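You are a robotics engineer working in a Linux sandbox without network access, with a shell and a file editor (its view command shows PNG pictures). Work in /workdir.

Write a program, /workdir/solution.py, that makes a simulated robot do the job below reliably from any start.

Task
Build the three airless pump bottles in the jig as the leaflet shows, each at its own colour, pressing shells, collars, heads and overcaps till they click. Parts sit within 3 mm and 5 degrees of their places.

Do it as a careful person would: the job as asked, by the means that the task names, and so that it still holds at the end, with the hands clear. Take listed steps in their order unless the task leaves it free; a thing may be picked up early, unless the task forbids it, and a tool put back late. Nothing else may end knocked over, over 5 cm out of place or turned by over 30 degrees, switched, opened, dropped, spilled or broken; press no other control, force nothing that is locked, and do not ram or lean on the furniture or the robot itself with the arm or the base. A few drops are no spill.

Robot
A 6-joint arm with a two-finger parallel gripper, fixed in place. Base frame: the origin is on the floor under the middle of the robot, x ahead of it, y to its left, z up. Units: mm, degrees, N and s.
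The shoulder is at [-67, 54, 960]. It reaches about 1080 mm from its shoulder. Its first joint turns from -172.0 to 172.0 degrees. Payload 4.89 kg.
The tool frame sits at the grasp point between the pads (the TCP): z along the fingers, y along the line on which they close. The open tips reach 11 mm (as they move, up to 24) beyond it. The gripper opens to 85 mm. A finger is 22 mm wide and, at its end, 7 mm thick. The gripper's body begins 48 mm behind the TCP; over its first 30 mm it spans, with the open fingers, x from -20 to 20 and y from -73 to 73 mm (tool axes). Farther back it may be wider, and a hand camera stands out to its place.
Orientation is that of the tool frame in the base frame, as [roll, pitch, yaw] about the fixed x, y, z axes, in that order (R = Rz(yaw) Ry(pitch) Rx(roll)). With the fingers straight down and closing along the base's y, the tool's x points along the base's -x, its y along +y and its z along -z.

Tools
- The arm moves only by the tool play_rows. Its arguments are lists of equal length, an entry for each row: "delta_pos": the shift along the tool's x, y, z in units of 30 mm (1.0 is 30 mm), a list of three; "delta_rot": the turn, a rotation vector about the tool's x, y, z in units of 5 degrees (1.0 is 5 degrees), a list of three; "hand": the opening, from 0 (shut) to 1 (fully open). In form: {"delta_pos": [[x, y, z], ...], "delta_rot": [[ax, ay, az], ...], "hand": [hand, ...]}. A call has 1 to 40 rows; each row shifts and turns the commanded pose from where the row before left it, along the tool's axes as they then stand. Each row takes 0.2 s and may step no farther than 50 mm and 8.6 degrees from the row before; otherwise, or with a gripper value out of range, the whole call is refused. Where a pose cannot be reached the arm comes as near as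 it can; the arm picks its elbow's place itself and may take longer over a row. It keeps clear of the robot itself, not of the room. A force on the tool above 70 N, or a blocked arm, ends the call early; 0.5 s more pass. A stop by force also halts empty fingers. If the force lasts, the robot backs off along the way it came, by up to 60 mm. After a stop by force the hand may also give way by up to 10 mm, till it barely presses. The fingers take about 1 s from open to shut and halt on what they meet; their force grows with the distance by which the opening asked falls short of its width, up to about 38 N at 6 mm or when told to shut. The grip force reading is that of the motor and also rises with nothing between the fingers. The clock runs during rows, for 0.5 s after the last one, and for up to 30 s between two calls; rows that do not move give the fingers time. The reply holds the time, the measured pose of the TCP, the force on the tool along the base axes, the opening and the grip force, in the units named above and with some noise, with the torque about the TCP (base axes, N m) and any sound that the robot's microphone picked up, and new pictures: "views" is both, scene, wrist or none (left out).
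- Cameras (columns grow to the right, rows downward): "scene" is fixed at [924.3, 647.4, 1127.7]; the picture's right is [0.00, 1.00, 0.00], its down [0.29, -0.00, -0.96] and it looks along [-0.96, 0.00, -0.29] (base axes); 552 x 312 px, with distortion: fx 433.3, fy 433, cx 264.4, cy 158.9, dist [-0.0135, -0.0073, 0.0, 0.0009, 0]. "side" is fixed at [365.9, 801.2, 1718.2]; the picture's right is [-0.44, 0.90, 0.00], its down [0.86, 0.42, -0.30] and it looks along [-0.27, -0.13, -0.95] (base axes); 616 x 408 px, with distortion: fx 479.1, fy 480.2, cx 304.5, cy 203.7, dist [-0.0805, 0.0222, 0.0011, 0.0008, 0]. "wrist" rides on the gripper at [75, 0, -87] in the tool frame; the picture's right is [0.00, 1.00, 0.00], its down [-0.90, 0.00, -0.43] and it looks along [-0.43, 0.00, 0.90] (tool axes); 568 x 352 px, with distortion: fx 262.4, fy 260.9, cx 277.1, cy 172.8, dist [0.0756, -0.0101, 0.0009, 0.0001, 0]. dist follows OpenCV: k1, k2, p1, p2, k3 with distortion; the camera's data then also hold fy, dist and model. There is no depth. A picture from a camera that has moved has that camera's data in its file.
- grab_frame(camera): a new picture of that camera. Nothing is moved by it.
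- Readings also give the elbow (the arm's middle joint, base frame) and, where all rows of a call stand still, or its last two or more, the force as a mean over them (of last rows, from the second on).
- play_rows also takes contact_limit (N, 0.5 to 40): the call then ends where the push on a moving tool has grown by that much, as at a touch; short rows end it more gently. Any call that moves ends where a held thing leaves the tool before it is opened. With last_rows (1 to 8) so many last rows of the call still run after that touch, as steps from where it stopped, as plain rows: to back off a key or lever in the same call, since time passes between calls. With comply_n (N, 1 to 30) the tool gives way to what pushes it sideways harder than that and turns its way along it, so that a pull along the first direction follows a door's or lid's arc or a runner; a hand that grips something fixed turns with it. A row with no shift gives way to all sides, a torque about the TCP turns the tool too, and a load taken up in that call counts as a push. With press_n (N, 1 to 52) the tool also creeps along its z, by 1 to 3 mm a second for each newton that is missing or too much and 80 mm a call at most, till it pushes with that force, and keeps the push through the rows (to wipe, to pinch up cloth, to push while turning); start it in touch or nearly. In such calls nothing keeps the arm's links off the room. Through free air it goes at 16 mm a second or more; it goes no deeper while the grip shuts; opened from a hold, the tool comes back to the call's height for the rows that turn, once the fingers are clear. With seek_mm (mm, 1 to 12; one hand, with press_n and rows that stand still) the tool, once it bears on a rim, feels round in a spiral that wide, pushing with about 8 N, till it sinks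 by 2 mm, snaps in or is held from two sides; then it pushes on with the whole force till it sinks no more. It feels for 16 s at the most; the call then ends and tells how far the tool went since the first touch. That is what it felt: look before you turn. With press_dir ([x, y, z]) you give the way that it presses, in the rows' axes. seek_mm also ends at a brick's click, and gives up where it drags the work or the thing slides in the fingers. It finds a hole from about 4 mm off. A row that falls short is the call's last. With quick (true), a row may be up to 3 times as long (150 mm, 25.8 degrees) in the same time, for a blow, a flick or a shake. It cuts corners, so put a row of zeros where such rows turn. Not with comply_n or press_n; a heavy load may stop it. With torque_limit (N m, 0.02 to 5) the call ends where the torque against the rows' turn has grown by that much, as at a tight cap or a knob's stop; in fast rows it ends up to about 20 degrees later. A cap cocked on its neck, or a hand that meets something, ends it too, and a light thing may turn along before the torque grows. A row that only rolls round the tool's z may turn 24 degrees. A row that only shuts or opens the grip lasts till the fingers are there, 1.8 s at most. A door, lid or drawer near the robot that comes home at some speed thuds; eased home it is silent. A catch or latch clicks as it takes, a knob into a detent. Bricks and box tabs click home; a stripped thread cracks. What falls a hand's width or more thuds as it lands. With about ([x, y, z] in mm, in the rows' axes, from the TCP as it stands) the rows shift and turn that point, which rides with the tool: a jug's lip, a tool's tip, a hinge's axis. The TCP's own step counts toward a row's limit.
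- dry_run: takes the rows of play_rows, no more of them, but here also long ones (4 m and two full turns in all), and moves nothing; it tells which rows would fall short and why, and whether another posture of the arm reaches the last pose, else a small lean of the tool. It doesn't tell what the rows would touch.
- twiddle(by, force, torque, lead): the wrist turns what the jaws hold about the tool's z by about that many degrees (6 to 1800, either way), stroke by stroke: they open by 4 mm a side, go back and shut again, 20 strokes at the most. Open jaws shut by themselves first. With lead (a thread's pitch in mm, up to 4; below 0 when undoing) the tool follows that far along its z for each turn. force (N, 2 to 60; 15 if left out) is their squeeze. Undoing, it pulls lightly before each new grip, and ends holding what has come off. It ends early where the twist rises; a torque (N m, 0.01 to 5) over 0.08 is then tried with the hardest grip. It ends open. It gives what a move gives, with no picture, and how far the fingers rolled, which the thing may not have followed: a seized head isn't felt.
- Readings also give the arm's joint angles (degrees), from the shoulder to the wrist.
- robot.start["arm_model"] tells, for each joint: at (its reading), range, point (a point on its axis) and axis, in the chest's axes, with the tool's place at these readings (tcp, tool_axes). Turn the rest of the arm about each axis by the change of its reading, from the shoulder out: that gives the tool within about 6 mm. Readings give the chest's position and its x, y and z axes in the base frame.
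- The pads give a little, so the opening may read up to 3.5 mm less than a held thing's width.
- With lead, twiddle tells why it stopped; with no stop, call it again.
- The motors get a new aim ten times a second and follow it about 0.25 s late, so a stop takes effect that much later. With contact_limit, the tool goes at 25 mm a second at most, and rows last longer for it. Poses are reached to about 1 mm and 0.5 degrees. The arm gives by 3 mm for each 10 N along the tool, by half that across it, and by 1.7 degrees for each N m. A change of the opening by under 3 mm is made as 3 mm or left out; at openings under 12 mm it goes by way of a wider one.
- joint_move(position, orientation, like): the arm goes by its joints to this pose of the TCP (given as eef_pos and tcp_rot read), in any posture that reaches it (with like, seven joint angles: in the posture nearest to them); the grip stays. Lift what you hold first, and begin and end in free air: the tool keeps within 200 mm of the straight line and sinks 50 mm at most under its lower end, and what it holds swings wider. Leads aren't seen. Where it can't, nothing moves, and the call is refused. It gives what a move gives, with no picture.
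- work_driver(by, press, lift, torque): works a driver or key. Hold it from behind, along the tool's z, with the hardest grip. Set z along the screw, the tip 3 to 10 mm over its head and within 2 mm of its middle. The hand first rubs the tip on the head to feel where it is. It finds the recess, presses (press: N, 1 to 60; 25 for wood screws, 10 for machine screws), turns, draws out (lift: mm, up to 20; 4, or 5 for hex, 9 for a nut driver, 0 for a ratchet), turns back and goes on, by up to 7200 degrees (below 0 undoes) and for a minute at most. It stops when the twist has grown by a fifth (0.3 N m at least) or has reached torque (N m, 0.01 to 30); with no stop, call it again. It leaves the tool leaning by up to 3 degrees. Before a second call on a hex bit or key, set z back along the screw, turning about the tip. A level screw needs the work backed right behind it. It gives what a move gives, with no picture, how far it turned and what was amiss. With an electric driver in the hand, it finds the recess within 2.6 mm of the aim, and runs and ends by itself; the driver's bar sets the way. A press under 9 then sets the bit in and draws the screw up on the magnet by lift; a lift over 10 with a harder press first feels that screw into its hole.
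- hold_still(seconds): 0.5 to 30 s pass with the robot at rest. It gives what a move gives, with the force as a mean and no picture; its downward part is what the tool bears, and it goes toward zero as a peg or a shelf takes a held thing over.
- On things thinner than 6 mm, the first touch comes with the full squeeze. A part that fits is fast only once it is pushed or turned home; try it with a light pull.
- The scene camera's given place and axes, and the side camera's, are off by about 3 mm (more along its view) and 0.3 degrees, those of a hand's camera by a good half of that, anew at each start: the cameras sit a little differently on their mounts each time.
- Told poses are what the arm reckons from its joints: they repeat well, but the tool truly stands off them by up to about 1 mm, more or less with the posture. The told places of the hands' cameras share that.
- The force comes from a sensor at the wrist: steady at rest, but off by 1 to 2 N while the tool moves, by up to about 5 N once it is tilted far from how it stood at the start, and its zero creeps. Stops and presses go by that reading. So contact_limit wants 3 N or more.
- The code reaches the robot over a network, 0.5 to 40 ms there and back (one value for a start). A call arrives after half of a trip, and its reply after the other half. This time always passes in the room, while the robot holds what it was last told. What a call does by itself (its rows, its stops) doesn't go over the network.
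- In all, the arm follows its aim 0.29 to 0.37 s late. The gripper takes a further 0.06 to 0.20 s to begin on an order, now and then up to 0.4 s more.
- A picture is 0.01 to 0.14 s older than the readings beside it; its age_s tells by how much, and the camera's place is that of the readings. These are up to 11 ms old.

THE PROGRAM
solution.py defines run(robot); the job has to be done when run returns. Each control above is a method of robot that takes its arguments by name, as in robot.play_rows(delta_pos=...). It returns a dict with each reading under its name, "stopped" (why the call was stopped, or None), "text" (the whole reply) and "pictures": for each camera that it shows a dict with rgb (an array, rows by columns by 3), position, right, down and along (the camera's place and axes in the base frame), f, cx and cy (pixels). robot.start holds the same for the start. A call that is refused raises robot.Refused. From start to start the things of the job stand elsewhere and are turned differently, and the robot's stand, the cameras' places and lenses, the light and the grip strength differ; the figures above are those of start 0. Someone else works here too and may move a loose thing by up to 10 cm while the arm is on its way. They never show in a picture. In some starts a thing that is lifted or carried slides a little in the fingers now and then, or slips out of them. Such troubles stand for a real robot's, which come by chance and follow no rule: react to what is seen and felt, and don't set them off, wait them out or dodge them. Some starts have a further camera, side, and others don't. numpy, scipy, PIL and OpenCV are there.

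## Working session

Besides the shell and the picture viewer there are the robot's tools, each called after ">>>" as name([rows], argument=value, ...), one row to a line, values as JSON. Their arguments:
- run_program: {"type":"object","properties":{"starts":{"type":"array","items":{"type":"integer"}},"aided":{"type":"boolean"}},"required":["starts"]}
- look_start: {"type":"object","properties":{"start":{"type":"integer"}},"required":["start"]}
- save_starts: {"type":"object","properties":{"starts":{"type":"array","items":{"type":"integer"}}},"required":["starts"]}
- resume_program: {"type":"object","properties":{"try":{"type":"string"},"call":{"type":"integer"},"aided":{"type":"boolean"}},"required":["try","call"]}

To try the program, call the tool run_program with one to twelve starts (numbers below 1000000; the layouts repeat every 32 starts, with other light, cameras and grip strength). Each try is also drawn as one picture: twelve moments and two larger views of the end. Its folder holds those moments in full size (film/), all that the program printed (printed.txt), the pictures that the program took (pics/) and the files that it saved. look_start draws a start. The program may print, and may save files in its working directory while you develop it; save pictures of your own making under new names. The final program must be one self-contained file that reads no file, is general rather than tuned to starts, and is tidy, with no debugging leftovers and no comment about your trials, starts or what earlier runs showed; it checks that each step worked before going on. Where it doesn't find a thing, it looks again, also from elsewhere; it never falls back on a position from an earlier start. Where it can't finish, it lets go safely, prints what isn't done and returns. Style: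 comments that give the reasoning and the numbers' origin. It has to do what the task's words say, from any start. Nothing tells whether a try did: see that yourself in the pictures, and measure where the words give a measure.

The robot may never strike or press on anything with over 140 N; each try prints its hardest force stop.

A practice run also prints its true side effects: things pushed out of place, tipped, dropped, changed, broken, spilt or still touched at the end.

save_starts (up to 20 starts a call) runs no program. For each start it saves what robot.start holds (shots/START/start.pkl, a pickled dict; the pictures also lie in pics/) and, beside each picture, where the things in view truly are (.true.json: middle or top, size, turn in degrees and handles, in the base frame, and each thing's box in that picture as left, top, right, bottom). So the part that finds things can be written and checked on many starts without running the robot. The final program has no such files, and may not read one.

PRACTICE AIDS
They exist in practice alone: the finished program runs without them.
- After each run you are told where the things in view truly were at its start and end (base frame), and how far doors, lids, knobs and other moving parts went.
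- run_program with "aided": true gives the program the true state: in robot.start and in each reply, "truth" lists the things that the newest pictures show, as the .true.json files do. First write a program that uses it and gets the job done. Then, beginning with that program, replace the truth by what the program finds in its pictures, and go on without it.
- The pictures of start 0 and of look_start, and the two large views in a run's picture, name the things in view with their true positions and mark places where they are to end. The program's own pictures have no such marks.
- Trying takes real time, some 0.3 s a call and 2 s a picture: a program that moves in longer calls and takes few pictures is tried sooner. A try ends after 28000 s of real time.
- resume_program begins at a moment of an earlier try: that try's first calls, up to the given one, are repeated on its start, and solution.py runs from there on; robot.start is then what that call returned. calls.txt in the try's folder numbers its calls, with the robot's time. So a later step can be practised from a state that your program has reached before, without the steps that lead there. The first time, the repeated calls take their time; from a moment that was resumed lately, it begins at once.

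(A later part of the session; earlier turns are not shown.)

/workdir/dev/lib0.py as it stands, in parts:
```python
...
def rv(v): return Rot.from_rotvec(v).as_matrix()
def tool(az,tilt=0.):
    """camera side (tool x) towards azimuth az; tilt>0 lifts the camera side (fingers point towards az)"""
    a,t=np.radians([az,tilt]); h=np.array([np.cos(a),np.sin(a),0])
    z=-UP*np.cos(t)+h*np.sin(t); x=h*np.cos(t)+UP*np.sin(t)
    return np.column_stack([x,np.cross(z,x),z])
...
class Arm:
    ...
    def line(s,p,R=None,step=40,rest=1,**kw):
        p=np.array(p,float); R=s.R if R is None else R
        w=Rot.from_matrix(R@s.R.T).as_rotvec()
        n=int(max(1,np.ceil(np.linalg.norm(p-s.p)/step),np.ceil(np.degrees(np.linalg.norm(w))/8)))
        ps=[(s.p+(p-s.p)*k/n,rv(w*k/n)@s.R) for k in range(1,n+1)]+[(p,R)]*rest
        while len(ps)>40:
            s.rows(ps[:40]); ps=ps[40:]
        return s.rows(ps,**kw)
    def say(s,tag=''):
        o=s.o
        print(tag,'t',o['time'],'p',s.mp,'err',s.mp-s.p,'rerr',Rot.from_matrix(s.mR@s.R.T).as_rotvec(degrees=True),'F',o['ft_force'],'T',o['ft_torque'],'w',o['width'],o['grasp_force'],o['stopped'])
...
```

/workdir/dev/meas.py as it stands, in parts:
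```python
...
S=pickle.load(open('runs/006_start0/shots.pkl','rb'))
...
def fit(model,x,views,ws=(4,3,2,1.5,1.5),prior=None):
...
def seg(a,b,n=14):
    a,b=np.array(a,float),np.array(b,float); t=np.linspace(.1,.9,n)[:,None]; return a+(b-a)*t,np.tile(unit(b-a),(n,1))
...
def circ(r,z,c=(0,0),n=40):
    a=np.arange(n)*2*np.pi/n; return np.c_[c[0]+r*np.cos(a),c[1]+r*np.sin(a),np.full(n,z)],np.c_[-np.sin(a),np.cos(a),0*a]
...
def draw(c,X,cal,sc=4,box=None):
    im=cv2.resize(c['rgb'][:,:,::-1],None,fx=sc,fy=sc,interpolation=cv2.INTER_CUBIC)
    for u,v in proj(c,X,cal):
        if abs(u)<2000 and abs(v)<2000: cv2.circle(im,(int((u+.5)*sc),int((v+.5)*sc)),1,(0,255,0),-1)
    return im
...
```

View /workdir/v/a.png

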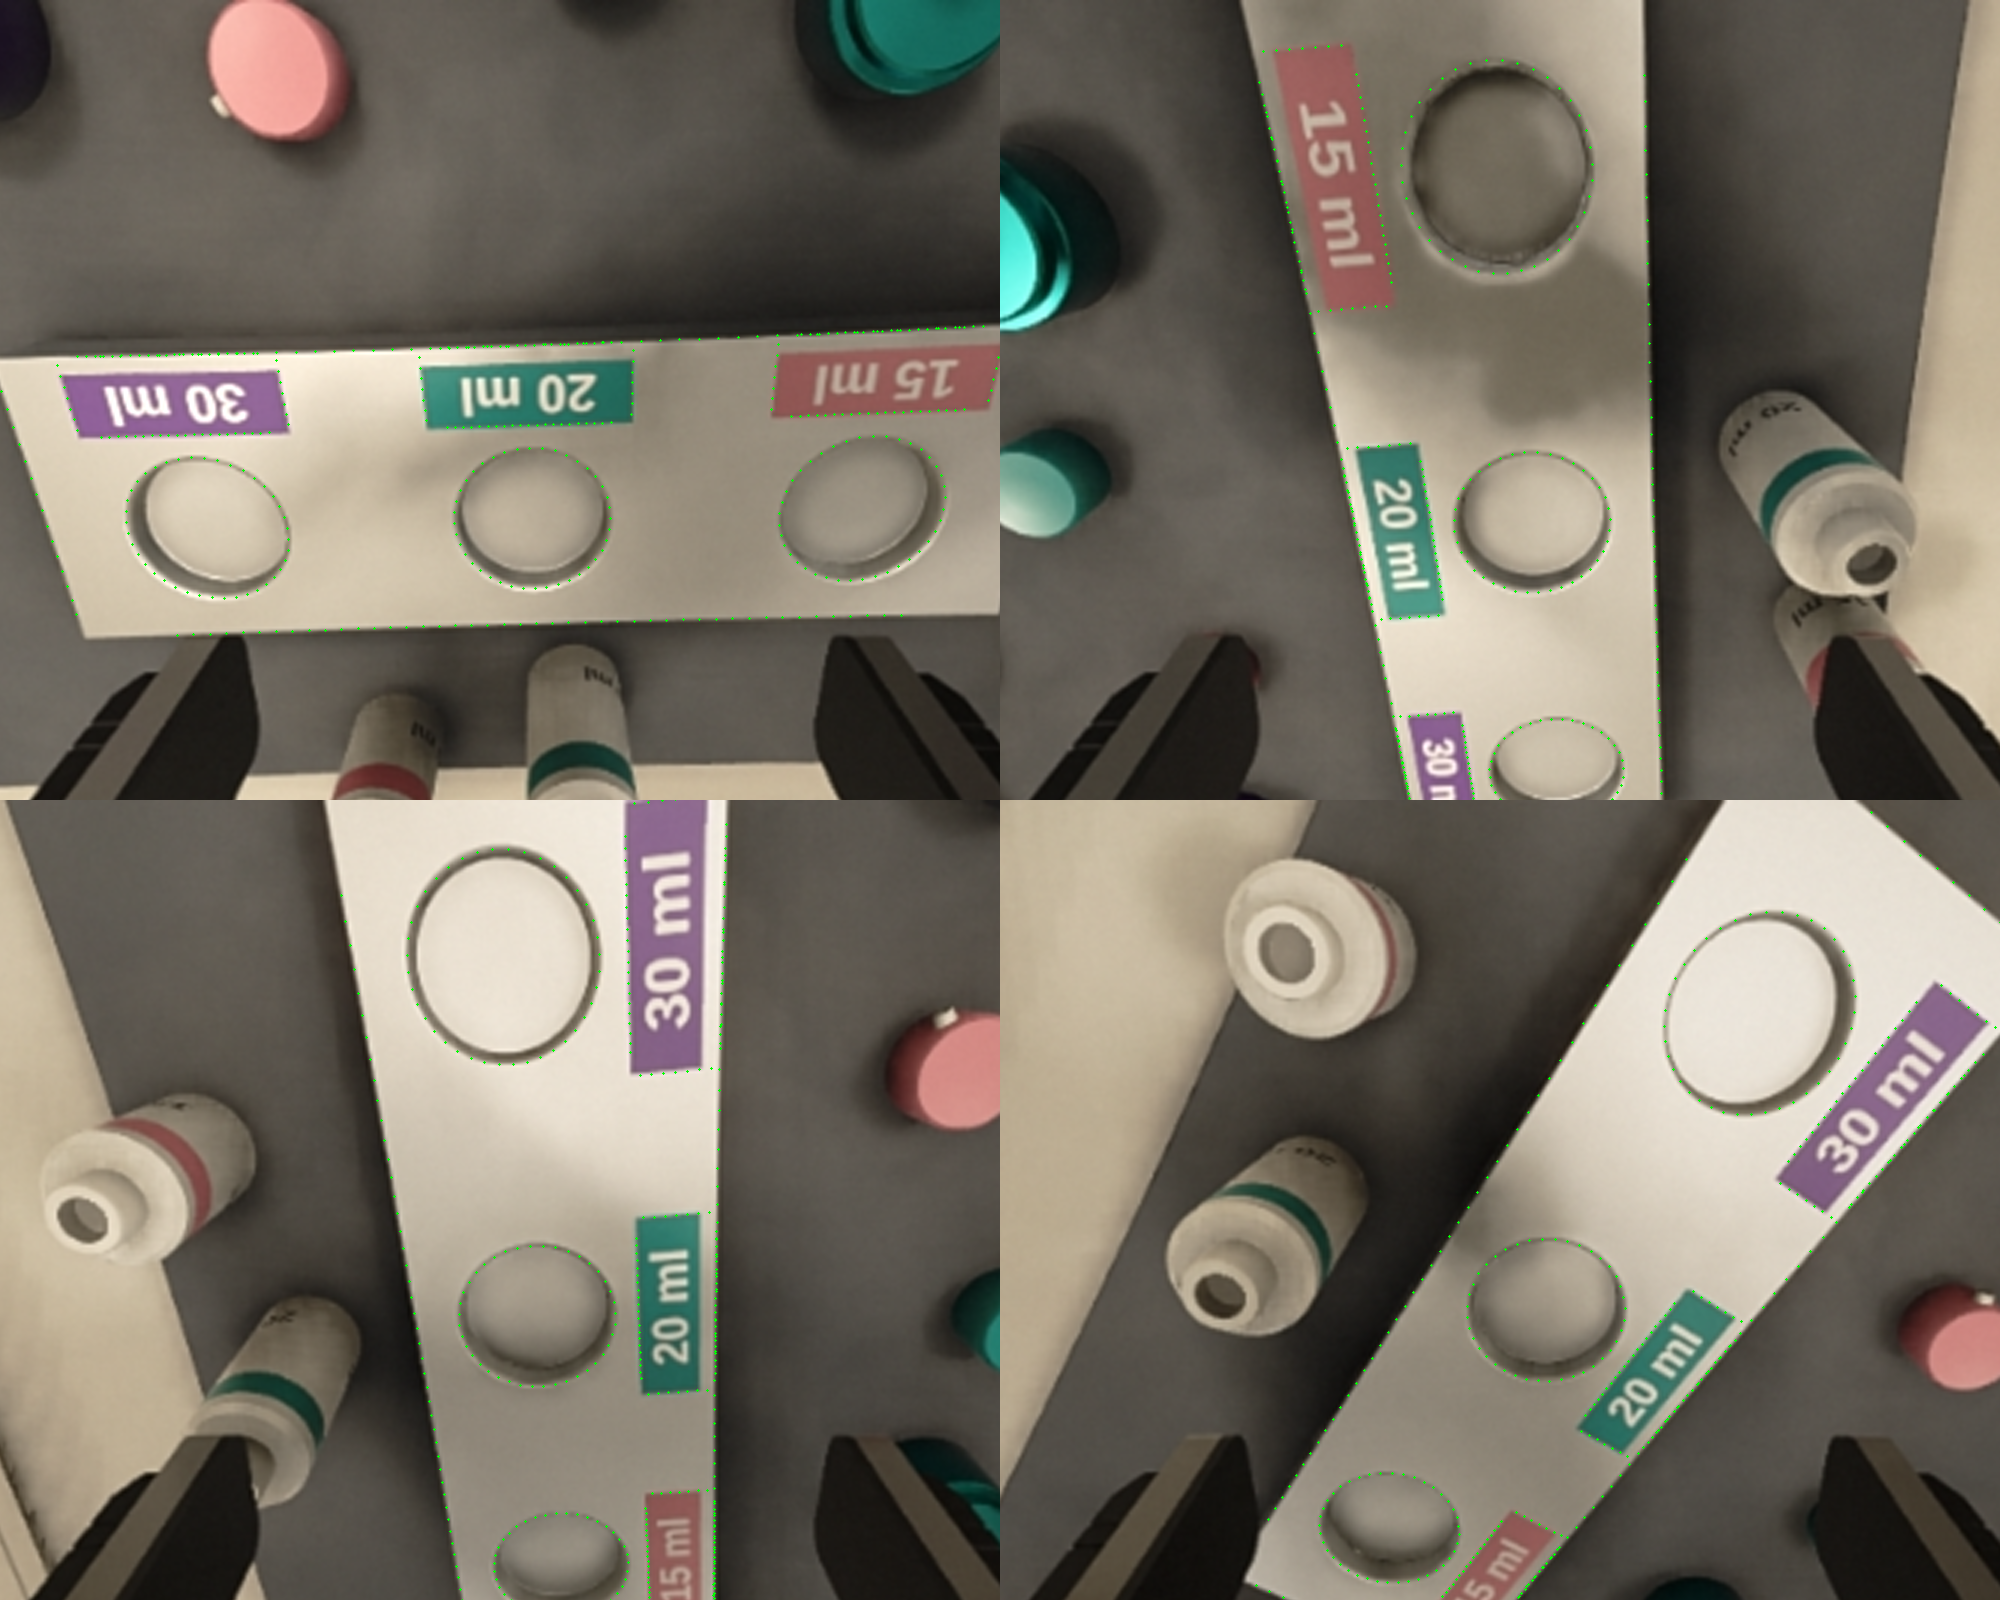

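```bash
cd /workdir; cat > dev/meas2.py <<'E'
from meas import *
import meas
V=[o['pictures']['wrist'] for n,o in S if n=='jig']
import json
def load(f):
    c=json.load(open(f[:-4]+'.json')); c={k:np.array(v) if isinstance(v,list) else v for k,v in c.items()}; c['rgb']=cv2.imread(f)[:,:,::-1].copy(); return c
V.append(load('runs/005_start0/pics/001_wrist.png'))
x=np.array([37.3,817.5,768,45.8,-1,0,0,0,0,0,118,-44,30,24,-41,-25,19.3])
x,e=fit(jig,x,V,ws=(3,2,1.5,1.5),prior=lambda x:np.r_[x[4:7]/2,x[7:10]/.2]*.5)
print(x,e); cal=x[4:10]
T={t['name']:np.array(t['centre']) for t in S[0][1]['truth']}
def part(rings,walls):
    def model(x,c,x0):
        # x: pos(3), rotvec(2 in deg, about base after R0), dims...
        def geom(x): return x[:3],rv(np.radians([x[3],x[4],0]))@model.R0,rings(x[5:])
        p,R,G=geom(x); p0,R0,G0=geom(x0); e=R0.T@(c['position']-p0); az=np.arctan2(e[1],e[0])
        X,Tn=[],[]
        W0=[(G0[i][0],G0[i][1],G0[j][1]) for i,j in walls]
        for (r,z),(r0,z0) in zip(G,G0):
            P,t=circ(r0,z0,n=48); d=e-P; d/=np.linalg.norm(d,axis=1)[:,None]
            Q=P[:,None]+d[:,None]*np.arange(1,90,.5)[None,:,None]; rr=np.hypot(Q[...,0],Q[...,1]); hid=np.zeros(len(P),bool)
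            for w,a,b in W0: hid|=((rr<w-.25)&(Q[...,2]>a+.1)&(Q[...,2]<b-.1)).any(1)
            P,t=circ(r,z,n=48); X.append(P[~hid]);Tn.append(t[~hid])
        for i,j in walls:
            r,a,b=G[i][0],G[i][1],G[j][1]
            for s in(-1,1):
                if np.hypot(*e[:2])<G0[i][0]+5: continue
                an=az+s*np.arccos(G0[i][0]/np.hypot(*e[:2])); P,t=seg((r*np.cos(an),r*np.sin(an),a),(r*np.cos(an),r*np.sin(an),b),int((G0[j][1]-G0[i][1])/2.5)+1); X.append(P);Tn.append(t)
        return np.vstack(X)@R.T+p,np.vstack(Tn)@R.T,cal
    model.R0=np.eye(3); return model
ims=[]
def go(name,idx,rings,walls,d0,R0=None,h=None):
    m=part(rings,walls); p=T[name].copy()
    if R0 is None: p[2]=748
    else: m.R0=R0; p=p-R0[:,2]*h/2
    V=[S[i][1]['pictures']['wrist'] for i in idx]
    x=np.r_[p,0,0,d0]; x1=x.copy()
    x,e=fit(m,x,V,ws=(3,2,1.5,1.5,1.5),prior=lambda x:np.r_[x[3:5]*(10 if R0 is None else 0),(x[5:]-x1[5:])*.3])
    print(name,T[name],x,e)
    for c in V[-2:]: 
        hh=60 if 'refill' not in name and 'shell' not in name else 90
        ims.append(cv2.resize(draw(c,m(x,c,x)[0],cal)[(173-hh)*4:(173+hh)*4,(277-hh)*4:(277+hh)*4],(440,440)))
F=lambda d:[(d[0],0),(d[0],d[1]),(d[2],d[1]),(d[2],d[3])]
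go('purple bottle foot',[0,1],F,[(0,1),(2,3)],[18,15,13.7,22])
go('pink bottle foot',[2,3],F,[(0,1),(2,3)],[18,15,13.7,22])
go('pink pump collar',[6,4,5],lambda d:F(d)+[(d[4],d[3]),(d[4],d[5])],[(0,1),(2,3),(4,5)],[18,22,16,28,3,38])
go('pink pump head',[7,8],lambda d:[(d[0],0),(d[0],d[1])],[(0,1)],[11,16])
go('pink overcap',[9,10],lambda d:[(d[0],0),(d[0],d[1])],[(0,1)],[18,31])
go('long refill',[11,12],lambda d:F(d)+[(d[4],d[3]),(d[0],d[5]),(d[0],d[6])],[(0,1),(2,3)],[13.5,78,7,88,4.2,66,74])
go('teal outer shell',[14,13,15],lambda d:F(d)+[(d[4],d[3])],[(0,1),(2,3)],[18,56,16,64,14],R0=rv([0,0,np.radians(42)])@rv([0,np.pi/2,0]),h=64)
while len(ims)%4: ims.append(ims[0]*0)
cv2.imwrite('v/a.png',np.vstack([np.hstack(ims[i:i+4]) for i in range(0,len(ims),4)]))
E
PYTHONPATH=dev python3 dev/meas2.py
```

```text
Traceback (most recent call last):
  File "/workdir/dev/meas2.py", line 1, in <module>
    from meas import *
  File "/workdir/dev/meas.py", line 1, in <module>
    import pickle,cv2,numpy as np,sys
ModuleNotFoundError: No module named 'cv2'
```

View /workdir/v/a.png

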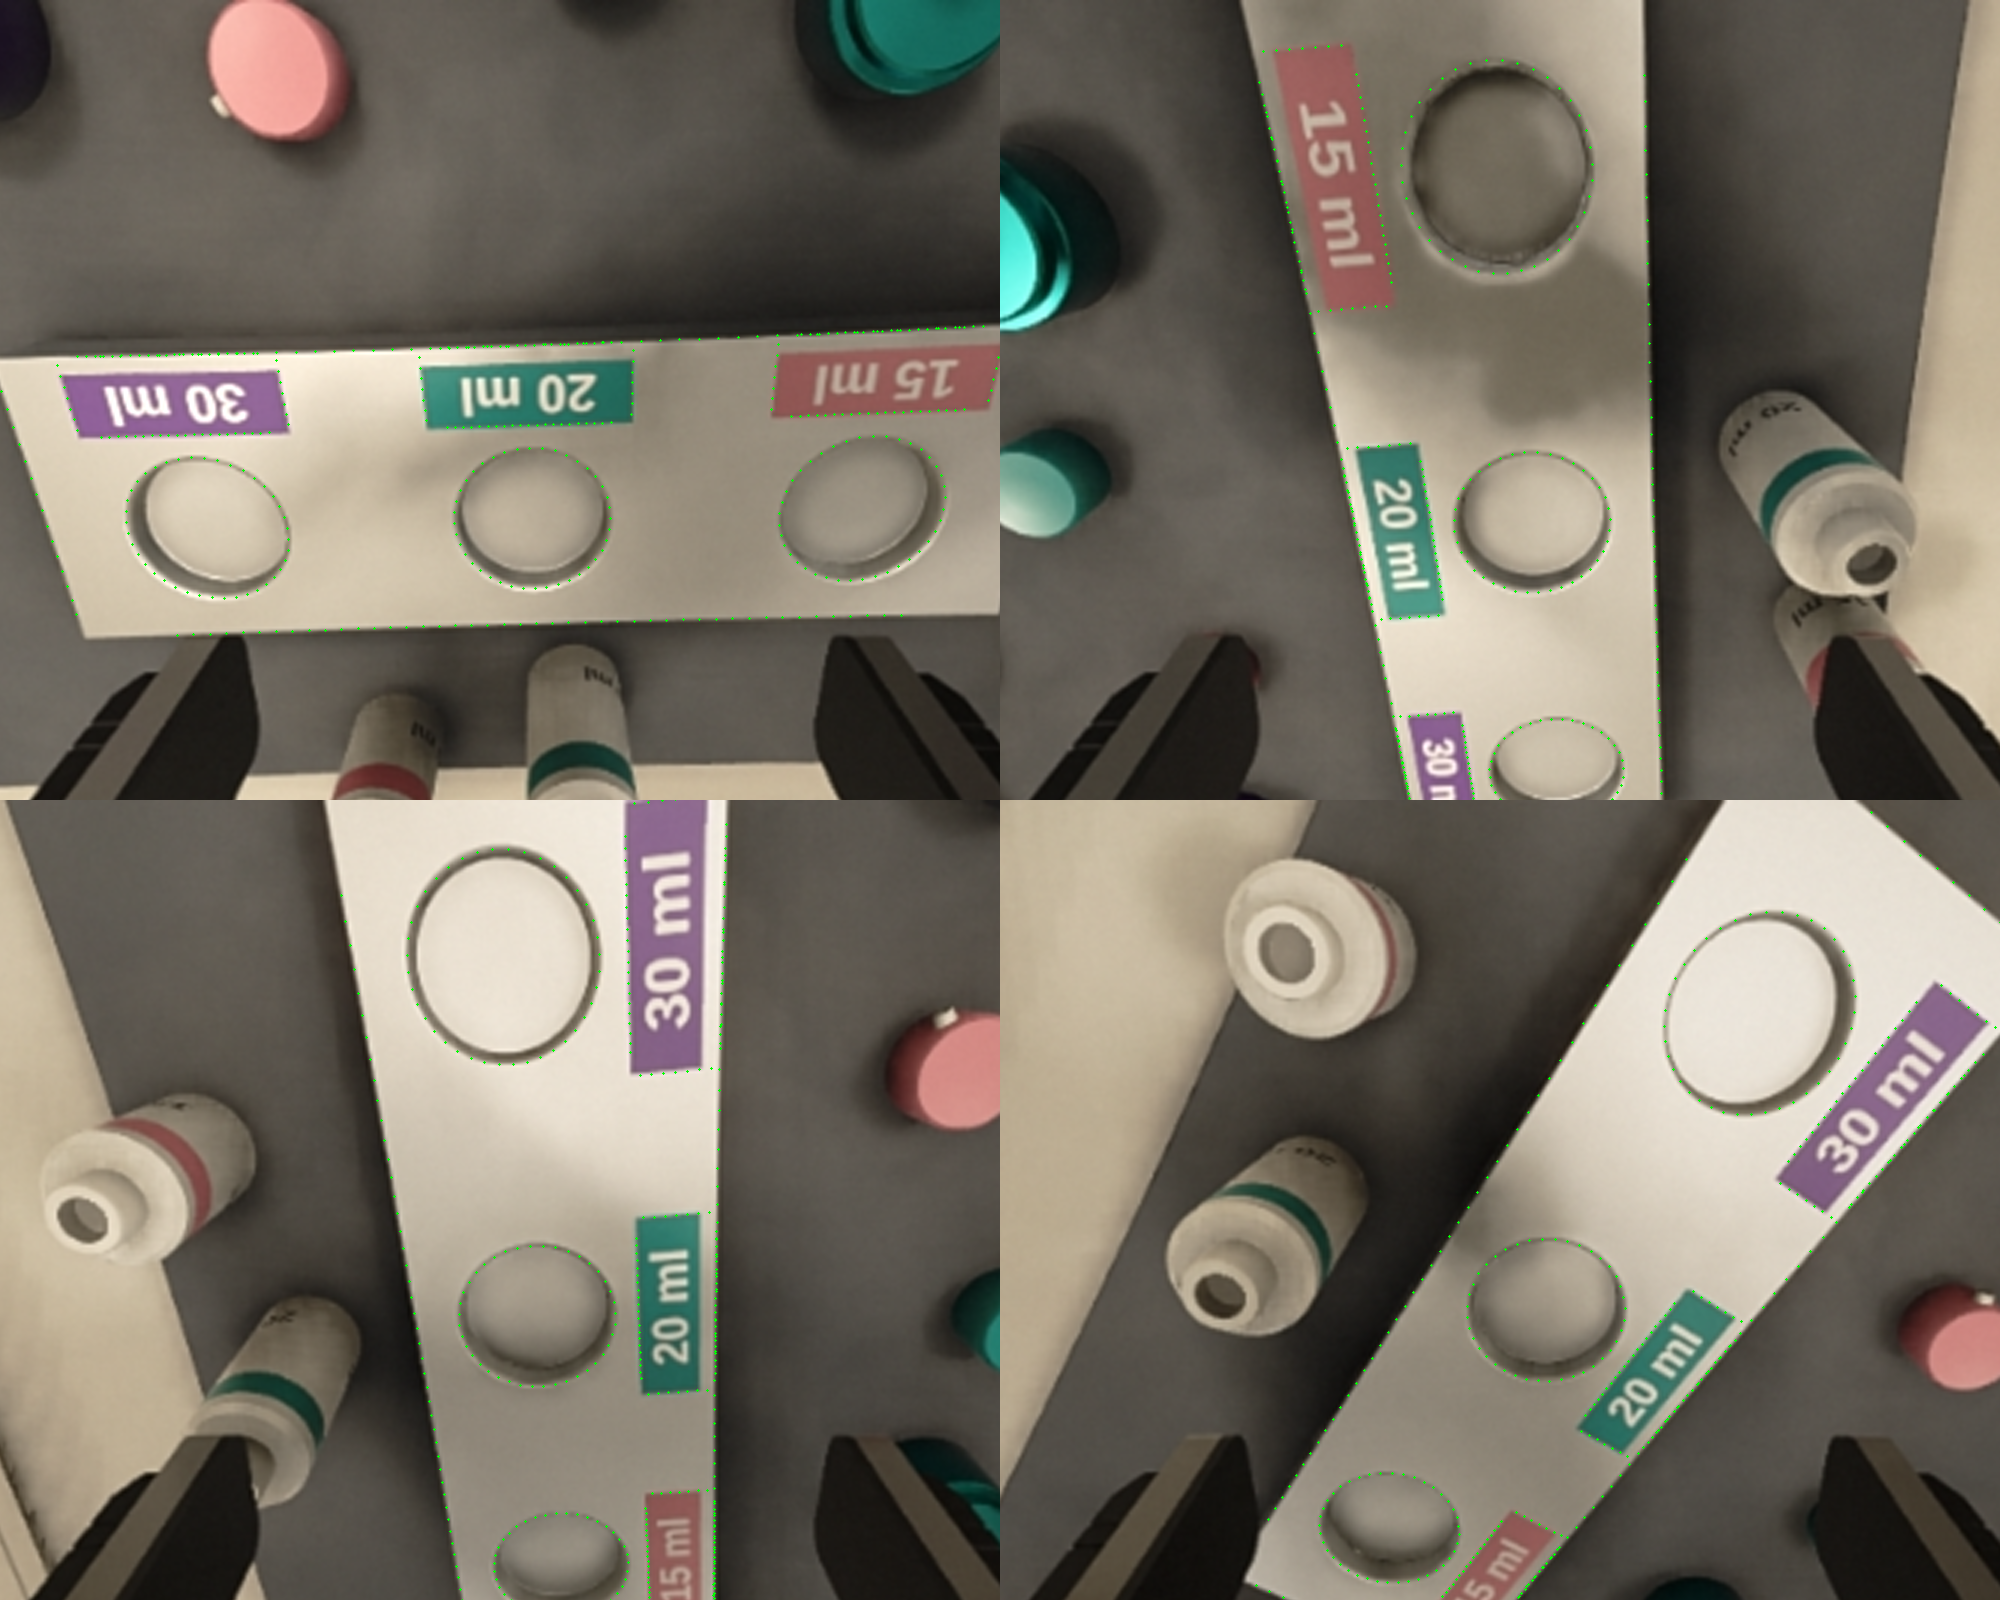

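```bash
cd /workdir; python3 dev/meas2.py
```

```text
[ 37.38 817.37 769.72  45.01   0.07   1.18  -0.26  -0.07  -0.27  -0.05 117.91 -43.64  30.2   24.   -39.81 -24.84  19.25] 0.21871362031763472
purple bottle foot [131. 582. 759.] [130.   581.57 749.7    0.     0.    17.98  15.55  13.9   20.41] 0.22774215559912014
pink bottle foot [141. 661. 759.] [139.12 660.93 747.71   0.     4.04  18.28  14.82  13.17  23.09] 0.23005190404884723
pink pump collar [249. 745. 767.] [248.78 744.47 748.89   0.01   0.68  18.02  21.39  15.28  28.09   2.73  38.27] 0.36417861284878233
pink pump head [141. 783. 756.] [140.2  782.49 749.63  -0.     0.    11.94  14.25] 0.24530250147942798
pink overcap [-52. 531. 763.] [-52.   530.25 749.04  -0.4   -0.    17.91  30.83] 0.17235060790087037
long refill [-191.  567.  792.] [-191.14  566.81  749.62    0.     -0.08   13.67   76.62    6.89   87.04    4.28   62.19   71.11] 0.24340792269237155
teal outer shell [-39. 673. 766.] [-62.9  650.3  765.69  30.8   31.63  27.87  56.56  24.51  63.28  13.11] 0.32336761042881834
```

View /workdir/v/a.png

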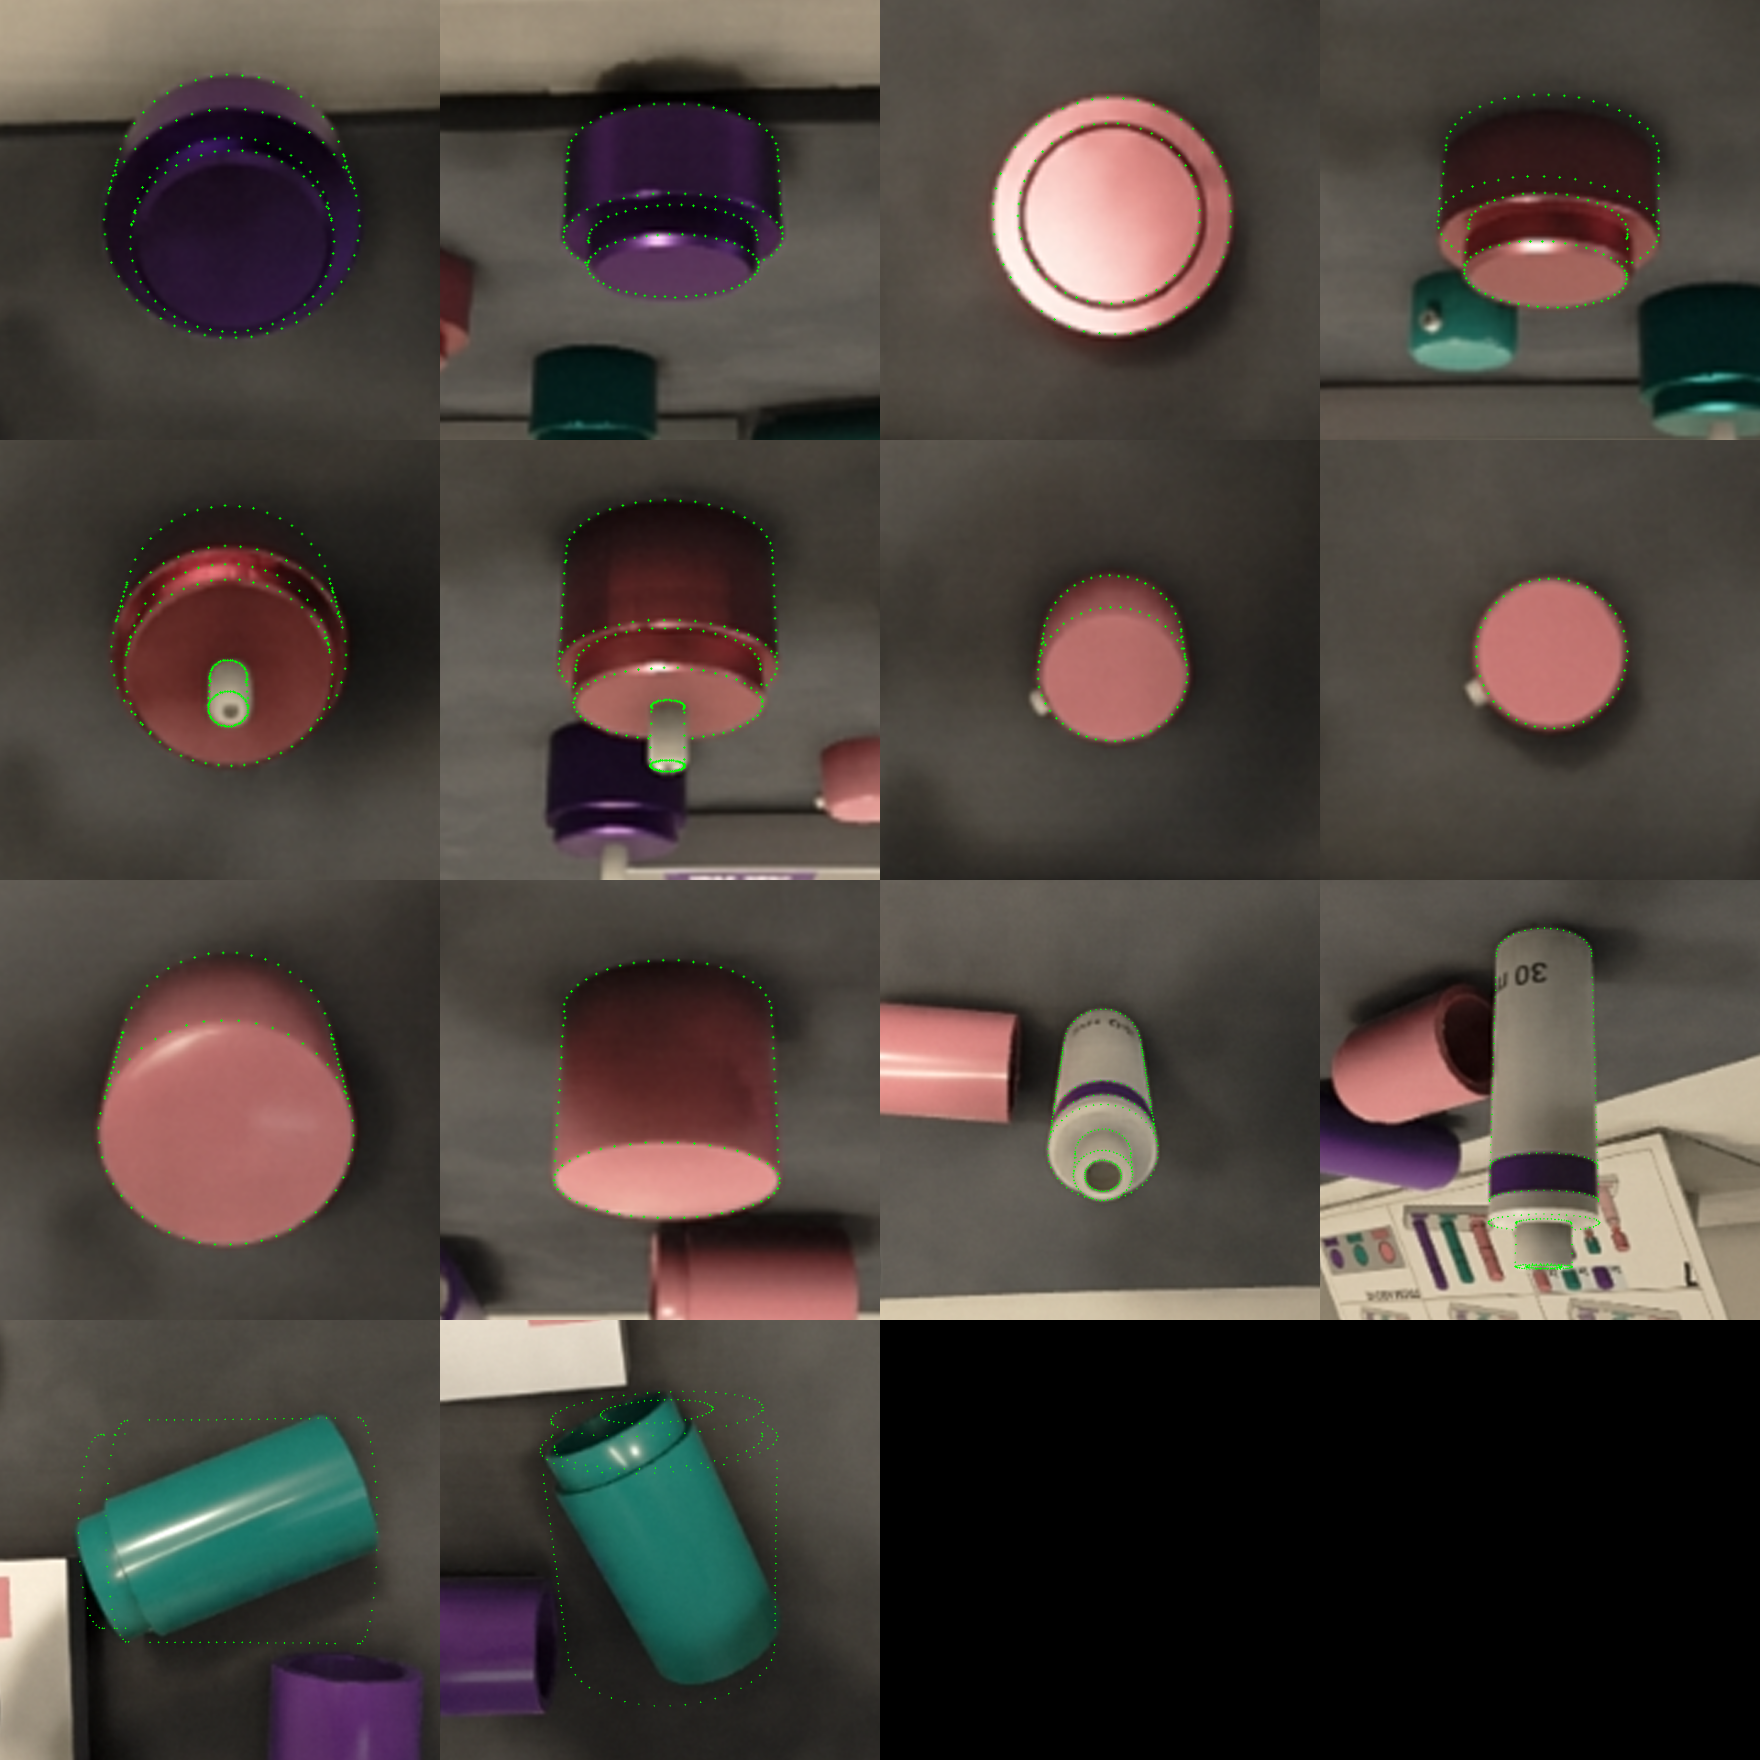

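```bash
cd /workdir; cat > solution.py <<'E'
import sys,os
sys.path.insert(0,'/workdir/dev')
from lib0 import *
def run(robot):
    a=Arm(robot)
    R=tool(-47); P=np.array([330,860,800.])
    a.line([330,860,900],R); a.line(P,R); a.say('arr')
    for k in range(3):
        a.line(a.p,rest=2); a.say('rest')
    for d in ([.3,0,0],[.3,0,0],[.3,0,0],[-.3,0,0],[-.3,0,0],[-.3,0,0],[-.3,0,0],[0,.3,0],[0,.3,0],[0,-.3,0],[0,-.3,0],[0,0,-.3],[0,0,-.3],[0,0,.3],[0,0,.3]):
        a.line(a.p+d,rest=0); a.say(str(d))
    for w in (85,60,45,36,24,0):
        a.line(a.p,hand=w/85,rest=4)
        a.line([330,860,778]); o=a.line([330,860,750],step=2,contact_limit=4,rest=0); a.say('touch %d'%w)
        if w==85: print(o['text'])
        a.line(a.p,rest=2); a.say('   after')
        a.line([330,860,790]); a.say('   up')
    a.line([330,860,850],hand=1.)
E
```

```text
(no output)
```

>>> run_program(starts=[0], aided=true)

```text
start 0: the program ran to its end; ended at 70 s after 51 calls; force stops 0; side effects: none; picture: runs/007_start0/film.png
truly, at the start (base frame, mm): pink bottle foot middle [141.0, 661.0, 759.0], turned 45.0 degrees; short refill middle [13.0, 905.0, 776.0], turned -28.0 degrees; teal bottle foot middle [194.0, 715.0, 759.0], turned 45.0 degrees; medium refill middle [-14.0, 856.0, 782.0], turned -10.0 degrees; purple bottle foot middle [131.0, 582.0, 759.0], turned 14.0 degrees; long refill middle [-191.0, 567.0, 792.0], turned -139.0 degrees; pink outer shell middle [-150.0, 604.0, 766.0], turned 99.0 degrees; pink pump collar middle [249.0, 745.0, 767.0], turned -136.0 degrees; pink pump head middle [141.0, 783.0, 756.0], turned 161.0 degrees; pink overcap middle [-52.0, 531.0, 763.0], turned -98.0 degrees; teal outer shell middle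 [-39.0, 673.0, 766.0], turned 132.0 degrees; teal pump collar middle [60.0, 689.0, 767.0], turned -9.0 degrees; teal pump head middle [112.0, 720.0, 756.0], turned 71.0 degrees; teal overcap middle [255.0, 906.0, 763.0], turned 172.0 degrees; purple outer shell middle [-110.0, 709.0, 766.0], turned 49.0 degrees; purple pump collar middle [194.0, 822.0, 767.0], turned 45.0 degrees
truly, at the end (base frame, mm): pink bottle foot middle [141.0, 661.0, 759.0], turned 45.0 degrees; short refill middle [13.0, 905.0, 776.0], turned -28.0 degrees; teal bottle foot middle [194.0, 715.0, 759.0], turned 45.0 degrees; medium refill middle [-14.0, 856.0, 782.0], turned -10.0 degrees; purple bottle foot middle [131.0, 582.0, 759.0], turned 14.0 degrees; long refill middle [-191.0, 567.0, 792.0], turned -139.0 degrees; pink outer shell middle [-144.0, 597.0, 766.0], turned -52.0 degrees; pink pump collar middle [249.0, 745.0, 767.0], turned -136.0 degrees; pink pump head middle [141.0, 783.0, 756.0], turned 161.0 degrees; pink overcap middle [-52.0, 531.0, 763.0], turned -98.0 degrees; teal outer shell middle [-29.0, 668.0, 766.0], turned -25.0 degrees; teal pump collar middle [60.0, 689.0, 767.0], turned -9.0 degrees; teal pump head middle [112.0, 720.0, 756.0], turned 71.0 degrees; teal overcap middle [255.0, 906.0, 763.0], turned 172.0 degrees; purple outer shell middle [-109.0, 710.0, 766.0], turned 41.0 degrees; purple pump collar middle [194.0, 822.0, 767.0], turned 45.0 degrees
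ce on the tool changed by as much as was asked; the commanded pose now lies on the row's line, as far along as the tool got
   after t 38.4 p [329.5 860.  767.2] err [0. 0. 0.] rerr [0. 0. 0.] F [0.0, -0.3, 0.3] T [0.06, 0.0, 0.0] w 60.4 0.0 None
   up t 39.5 p [330.6 859.6 789.6] err [ 0.6 -0.4 -0.4] rerr [-0.   0.   0.1] F [0.5, 0.5, -0.5] T [-0.07, 0.08, 0.0] w 60.4 0.0 None
touch 45 t 44.5 p [330.  859.5 770. ] err [0. 0. 0.] rerr [0. 0. 0.] F [-0.3, 0.1, 0.4] T [0.0, -0.03, 0.01] w 45.2 0.1 stopped in row 6: the force on the tool changed by as much as was asked; the commanded pose now lies on the row's line, as far along as the tool got
   after t 45.8 p [330.  859.5 770. ] err [0. 0. 0.] rerr [-0.   0.   0.1] F [-0.2, 0.3, 0.0] T [-0.04, -0.03, 0.01] w 45.2 0.0 None
   up t 46.9 p [330.3 859.7 789.6] err [ 0.3 -0.3 -0.4] rerr [-0.   0.   0.1] F [-0.6, 0.1, -0.5] T [-0.01, -0.09, 0.0] w 45.2 0.1 None
touch 36 t 51.7 p [330.1 859.6 771.1] err [0. 0. 0.] rerr [0. 0. 0.] F [-0.2, 0.3, 0.8] T [0.0, -0.05, 0.02] w 36.3 0.1 stopped in row 7: the force on the tool changed by as much as was asked; the commanded pose now lies on the row's line, as far along as the tool got
   after t 53.0 p [330.1 859.6 771.1] err [0. 0. 0.] rerr [0. 0. 0.] F [-0.6, 0.1, 0.3] T [-0.03, -0.08, 0.02] w 36.3 0.0 None
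   up t 54.1 p [330.4 860.6 790. ] err [0.4 0.6 0. ] rerr [0. 0. 0.] F [-0.4, 0.4, -0.5] T [-0.06, -0.06, 0.01] w 36.3 0.0 None
touch 24 t 58.5 p [330.  860.6 778. ] err [0. 0. 0.] rerr [0. 0. 0.] F [-0.1, 0.5, 0.6] T [0.0, -0.01, 0.01] w 24.4 0.0 stopped in row 3: the force on the tool changed by as much as was asked; the commanded pose now lies on the row's line, as far along as the tool got
   after t 59.9 p [330.1 860.6 778.1] err [0.1 0.  0.1] rerr [0. 0. 0.] F [0.0, -0.3, 0.2] T [0.05, -0.02, 0.01] w 24.4 0.0 None
   up t 61.0 p [330.5 860.1 789.5] err [ 0.5  0.1 -0.5] rerr [0. 0. 0.] F [-0.4, 0.2, -0.3] T [-0.01, -0.05, -0.01] w 24.4 0.0 None
touch 0 t 65.9 p [330.4 860.5 772. ] err [0. 0. 0.] rerr [0. 0. 0.] F [-0.7, 0.4, 0.8] T [-0.03, -0.1, 0.02] w 0.0 27.4 stopped in row 6: the force on the tool changed by as much as was asked; the commanded pose now lies on the row's line, as far along as the tool got
   after t 67.2 p [330.4 860.5 772. ] err [0. 0. 0.] rerr [0. 0. 0.] F [-0.6, 0.3, 0.4] T [-0.04, -0.08, 0.01] w 0.0 27.3 None
   up t 68.3 p [329.3 859.1 789.5] err [-0.7 -0.9 -0.5] rerr [0. 0. 0.] F [-0.7, 0.5, 0.2] T [-0.06, -0.11, -0.01] w 0.0 27.3 None
```

```bash
cd /workdir; cat $(ls -d runs/* | tail -1)/printed.txt | cut -c1-260
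```

```text
arr t 5.8 p [330.4 859.4 800. ] err [ 0.4 -0.6  0. ] rerr [-0.35  0.08 -0.1 ] F [-0.3, 0.2, -0.4] T [-0.02, -0.04, 0.02] w 85.1 0.0 None
rest t 7.1 p [330.4 859.5 800.2] err [ 0.4 -0.5  0.2] rerr [-0.35  0.08 -0.1 ] F [-0.4, 0.2, -0.2] T [-0.02, -0.06, 0.02] w 85.1 0.0 None
rest t 8.4 p [330.4 859.5 800.2] err [ 0.4 -0.5  0.2] rerr [-0.35  0.08 -0.1 ] F [-0.5, 0.1, -0.1] T [-0.01, -0.06, 0.01] w 85.1 0.1 None
rest t 9.8 p [330.4 859.5 800.2] err [ 0.4 -0.5  0.2] rerr [-0.35  0.08 -0.1 ] F [-0.5, 0.1, -0.2] T [-0.01, -0.07, 0.02] w 85.1 0.2 None
[0.3, 0, 0] t 10.7 p [330.4 859.5 800.2] err [ 0.1 -0.5  0.2] rerr [-0.35  0.08 -0.1 ] F [-0.5, 0.2, -0.3] T [-0.03, -0.07, 0.01] w 85.1 0.0 None
[0.3, 0, 0] t 11.6 p [331.2 859.5 800.2] err [ 0.6 -0.5  0.2] rerr [-0.35  0.08 -0.1 ] F [-1.0, 0.2, -0.2] T [-0.02, -0.14, 0.01] w 85.1 0.0 None
[0.3, 0, 0] t 12.5 p [331.2 859.5 800.2] err [ 0.3 -0.5  0.2] rerr [-0.35  0.08 -0.1 ] F [-1.1, 0.3, -0.1] T [-0.04, -0.16, 0.01] w 85.1 0.0 None
[-0.3, 0, 0] t 13.4 p [331.2 859.5 800.2] err [ 0.6 -0.5  0.2] rerr [-0.35  0.08 -0.1 ] F [-1.0, 0.1, -0.3] T [-0.02, -0.13, 0.02] w 85.1 0.1 None
[-0.3, 0, 0] t 14.3 p [330.4 859.4 800.1] err [ 0.1 -0.6  0.1] rerr [-0.28  0.01 -0.1 ] F [-0.7, 0.4, -0.3] T [-0.05, -0.1, 0.01] w 85.1 0.1 None
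[-0.3, 0, 0] t 15.2 p [330.4 859.4 800.1] err [ 0.4 -0.6  0.1] rerr [-0.35  0.08 -0.1 ] F [-0.7, 0.3, -0.3] T [-0.05, -0.09, 0.02] w 85.1 0.0 None
[-0.3, 0, 0] t 16.1 p [330.4 859.4 800.1] err [ 0.7 -0.6  0.1] rerr [-0.35  0.08 -0.1 ] F [-0.7, 0.2, -0.2] T [-0.02, -0.09, 0.02] w 85.1 0.1 None
[0, 0.3, 0] t 17.0 p [330.4 859.4 800.1] err [ 0.7 -0.9  0.1] rerr [-0.35  0.08 -0.1 ] F [-0.7, 0.3, -0.3] T [-0.05, -0.09, 0.01] w 85.1 0.0 None
[0, 0.3, 0] t 17.9 p [330.4 859.4 800.1] err [ 0.7 -1.2  0.1] rerr [-0.35  0.08 -0.1 ] F [-0.6, 0.1, -0.4] T [-0.02, -0.09, 0.02] w 85.1 0.0 None
[0, -0.3, 0] t 18.8 p [330.4 859.4 800.1] err [ 0.7 -0.9  0.1] rerr [-0.35  0.08 -0.1 ] F [-0.7, 0.2, -0.1] T [-0.03, -0.1, 0.02] w 85.1 0.0 None
[0, -0.3, 0] t 19.7 p [330.4 859.4 800.1] err [ 0.7 -0.6  0.1] rerr [-0.35  0.08 -0.1 ] F [-0.7, 0.2, -0.3] T [-0.03, -0.1, 0.01] w 85.1 0.1 None
[0, 0, -0.3] t 20.6 p [330.4 859.4 800.1] err [ 0.7 -0.6  0.4] rerr [-0.35  0.08 -0.1 ] F [-0.9, 0.2, -0.4] T [-0.03, -0.13, 0.01] w 85.1 0.0 None
[0, 0, -0.3] t 21.5 p [330.4 859.4 800.1] err [ 0.7 -0.6  0.7] rerr [-0.35  0.08 -0.1 ] F [-0.6, 0.3, -0.4] T [-0.05, -0.09, 0.01] w 85.1 0.1 None
[0, 0, 0.3] t 22.4 p [330.4 859.4 800.1] err [ 0.7 -0.6  0.4] rerr [-0.35  0.08 -0.1 ] F [-0.7, 0.3, -0.4] T [-0.04, -0.09, 0.01] w 85.1 0.0 None
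[0, 0, 0.3] t 23.3 p [330.4 859.4 800.1] err [ 0.7 -0.6  0.1] rerr [-0.35  0.08 -0.1 ] F [-0.8, 0.2, -0.3] T [-0.03, -0.12, 0.02] w 85.1 0.1 None
touch 85 t 29.0 p [330.7 859.5 759.1] err [0. 0. 0.] rerr [0. 0. 0.] F [-0.5, -0.7, 1.3] T [0.08, -0.05, 0.01] w 85.1 0.1 stopped in row 12: the force on the tool changed by as much as was asked; the commanded pose now lies on the row's line, as far along as t
time: 29.0
eef_pos: [330.7, 859.5, 759.1]
tcp_rot: [179.8, -0.1, -47.1]
ft_force: [-0.5, -0.7, 1.3]
ft_torque: [0.08, -0.05, 0.01]
width: 85.1
grasp_force: 0.1
joint angles: [64.0, 73.7, 0.0, 27.7, 101.2, 90.1, -68.9]
elbow: [233.1, 369.9, 1079.0]
joints allow a turn about the tool's z of: [240.0, -100.0]
chest position: [0.1, -0.2, 959.9]
chest axes: [[1.0, 0.0, 0.0], [0.0, 1.0, 0.0], [0.0, 0.0, 1.0]]
stopped in row 12: the force on the tool changed by as much as was asked; the commanded pose now lies on the row's line, as far along as the tool got
   after t 30.3 p [330.8 859.5 759.2] err [0.1 0.  0.1] rerr [0. 0. 0.] F [-0.7, -0.4, 1.1] T [0.07, -0.07, 0.01] w 85.1 0.2 None
   up t 31.4 p [329.3 860.1 790.1] err [-0.7  0.1  0.1] rerr [ 0.07 -0.07  0.  ] F [-0.8, 0.1, -0.2] T [-0.02, -0.11, 0.01] w 85.1 0.0 None
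touch 60 t 37.1 p [329.5 860.  767.2] err [0. 0. 0.] rerr [0. 0. 0.] F [0.2, 0.2, 0.5] T [0.04, 0.0, 0.01] w 60.4 0.2 stopped in row 9: the force on the tool changed by as much as was asked; the commanded pose now lies on the row's line, as far along as the to
   after t 38.4 p [329.5 860.  767.2] err [0. 0. 0.] rerr [0. 0. 0.] F [0.0, -0.3, 0.3] T [0.06, 0.0, 0.0] w 60.4 0.0 None
   up t 39.5 p [330.6 859.6 789.6] err [ 0.6 -0.4 -0.4] rerr [-0.   0.   0.1] F [0.5, 0.5, -0.5] T [-0.07, 0.08, 0.0] w 60.4 0.0 None
touch 45 t 44.5 p [330.  859.5 770. ] err [0. 0. 0.] rerr [0. 0. 0.] F [-0.3, 0.1, 0.4] T [0.0, -0.03, 0.01] w 45.2 0.1 stopped in row 6: the force on the tool changed by as much as was asked; the commanded pose now lies on the row's line, as far along as the 
   after t 45.8 p [330.  859.5 770. ] err [0. 0. 0.] rerr [-0.   0.   0.1] F [-0.2, 0.3, 0.0] T [-0.04, -0.03, 0.01] w 45.2 0.0 None
   up t 46.9 p [330.3 859.7 789.6] err [ 0.3 -0.3 -0.4] rerr [-0.   0.   0.1] F [-0.6, 0.1, -0.5] T [-0.01, -0.09, 0.0] w 45.2 0.1 None
touch 36 t 51.7 p [330.1 859.6 771.1] err [0. 0. 0.] rerr [0. 0. 0.] F [-0.2, 0.3, 0.8] T [0.0, -0.05, 0.02] w 36.3 0.1 stopped in row 7: the force on the tool changed by as much as was asked; the commanded pose now lies on the row's line, as far along as the 
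   after t 53.0 p [330.1 859.6 771.1] err [0. 0. 0.] rerr [0. 0. 0.] F [-0.6, 0.1, 0.3] T [-0.03, -0.08, 0.02] w 36.3 0.0 None
   up t 54.1 p [330.4 860.6 790. ] err [0.4 0.6 0. ] rerr [0. 0. 0.] F [-0.4, 0.4, -0.5] T [-0.06, -0.06, 0.01] w 36.3 0.0 None
touch 24 t 58.5 p [330.  860.6 778. ] err [0. 0. 0.] rerr [0. 0. 0.] F [-0.1, 0.5, 0.6] T [0.0, -0.01, 0.01] w 24.4 0.0 stopped in row 3: the force on the tool changed by as much as was asked; the commanded pose now lies on the row's line, as far along as the 
   after t 59.9 p [330.1 860.6 778.1] err [0.1 0.  0.1] rerr [0. 0. 0.] F [0.0, -0.3, 0.2] T [0.05, -0.02, 0.01] w 24.4 0.0 None
   up t 61.0 p [330.5 860.1 789.5] err [ 0.5  0.1 -0.5] rerr [0. 0. 0.] F [-0.4, 0.2, -0.3] T [-0.01, -0.05, -0.01] w 24.4 0.0 None
touch 0 t 65.9 p [330.4 860.5 772. ] err [0. 0. 0.] rerr [0. 0. 0.] F [-0.7, 0.4, 0.8] T [-0.03, -0.1, 0.02] w 0.0 27.4 stopped in row 6: the force on the tool changed by as much as was asked; the commanded pose now lies on the row's line, as far along as the 
   after t 67.2 p [330.4 860.5 772. ] err [0. 0. 0.] rerr [0. 0. 0.] F [-0.6, 0.3, 0.4] T [-0.04, -0.08, 0.01] w 0.0 27.3 None
   up t 68.3 p [329.3 859.1 789.5] err [-0.7 -0.9 -0.5] rerr [0. 0. 0.] F [-0.7, 0.5, 0.2] T [-0.06, -0.11, -0.01] w 0.0 27.3 None
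```

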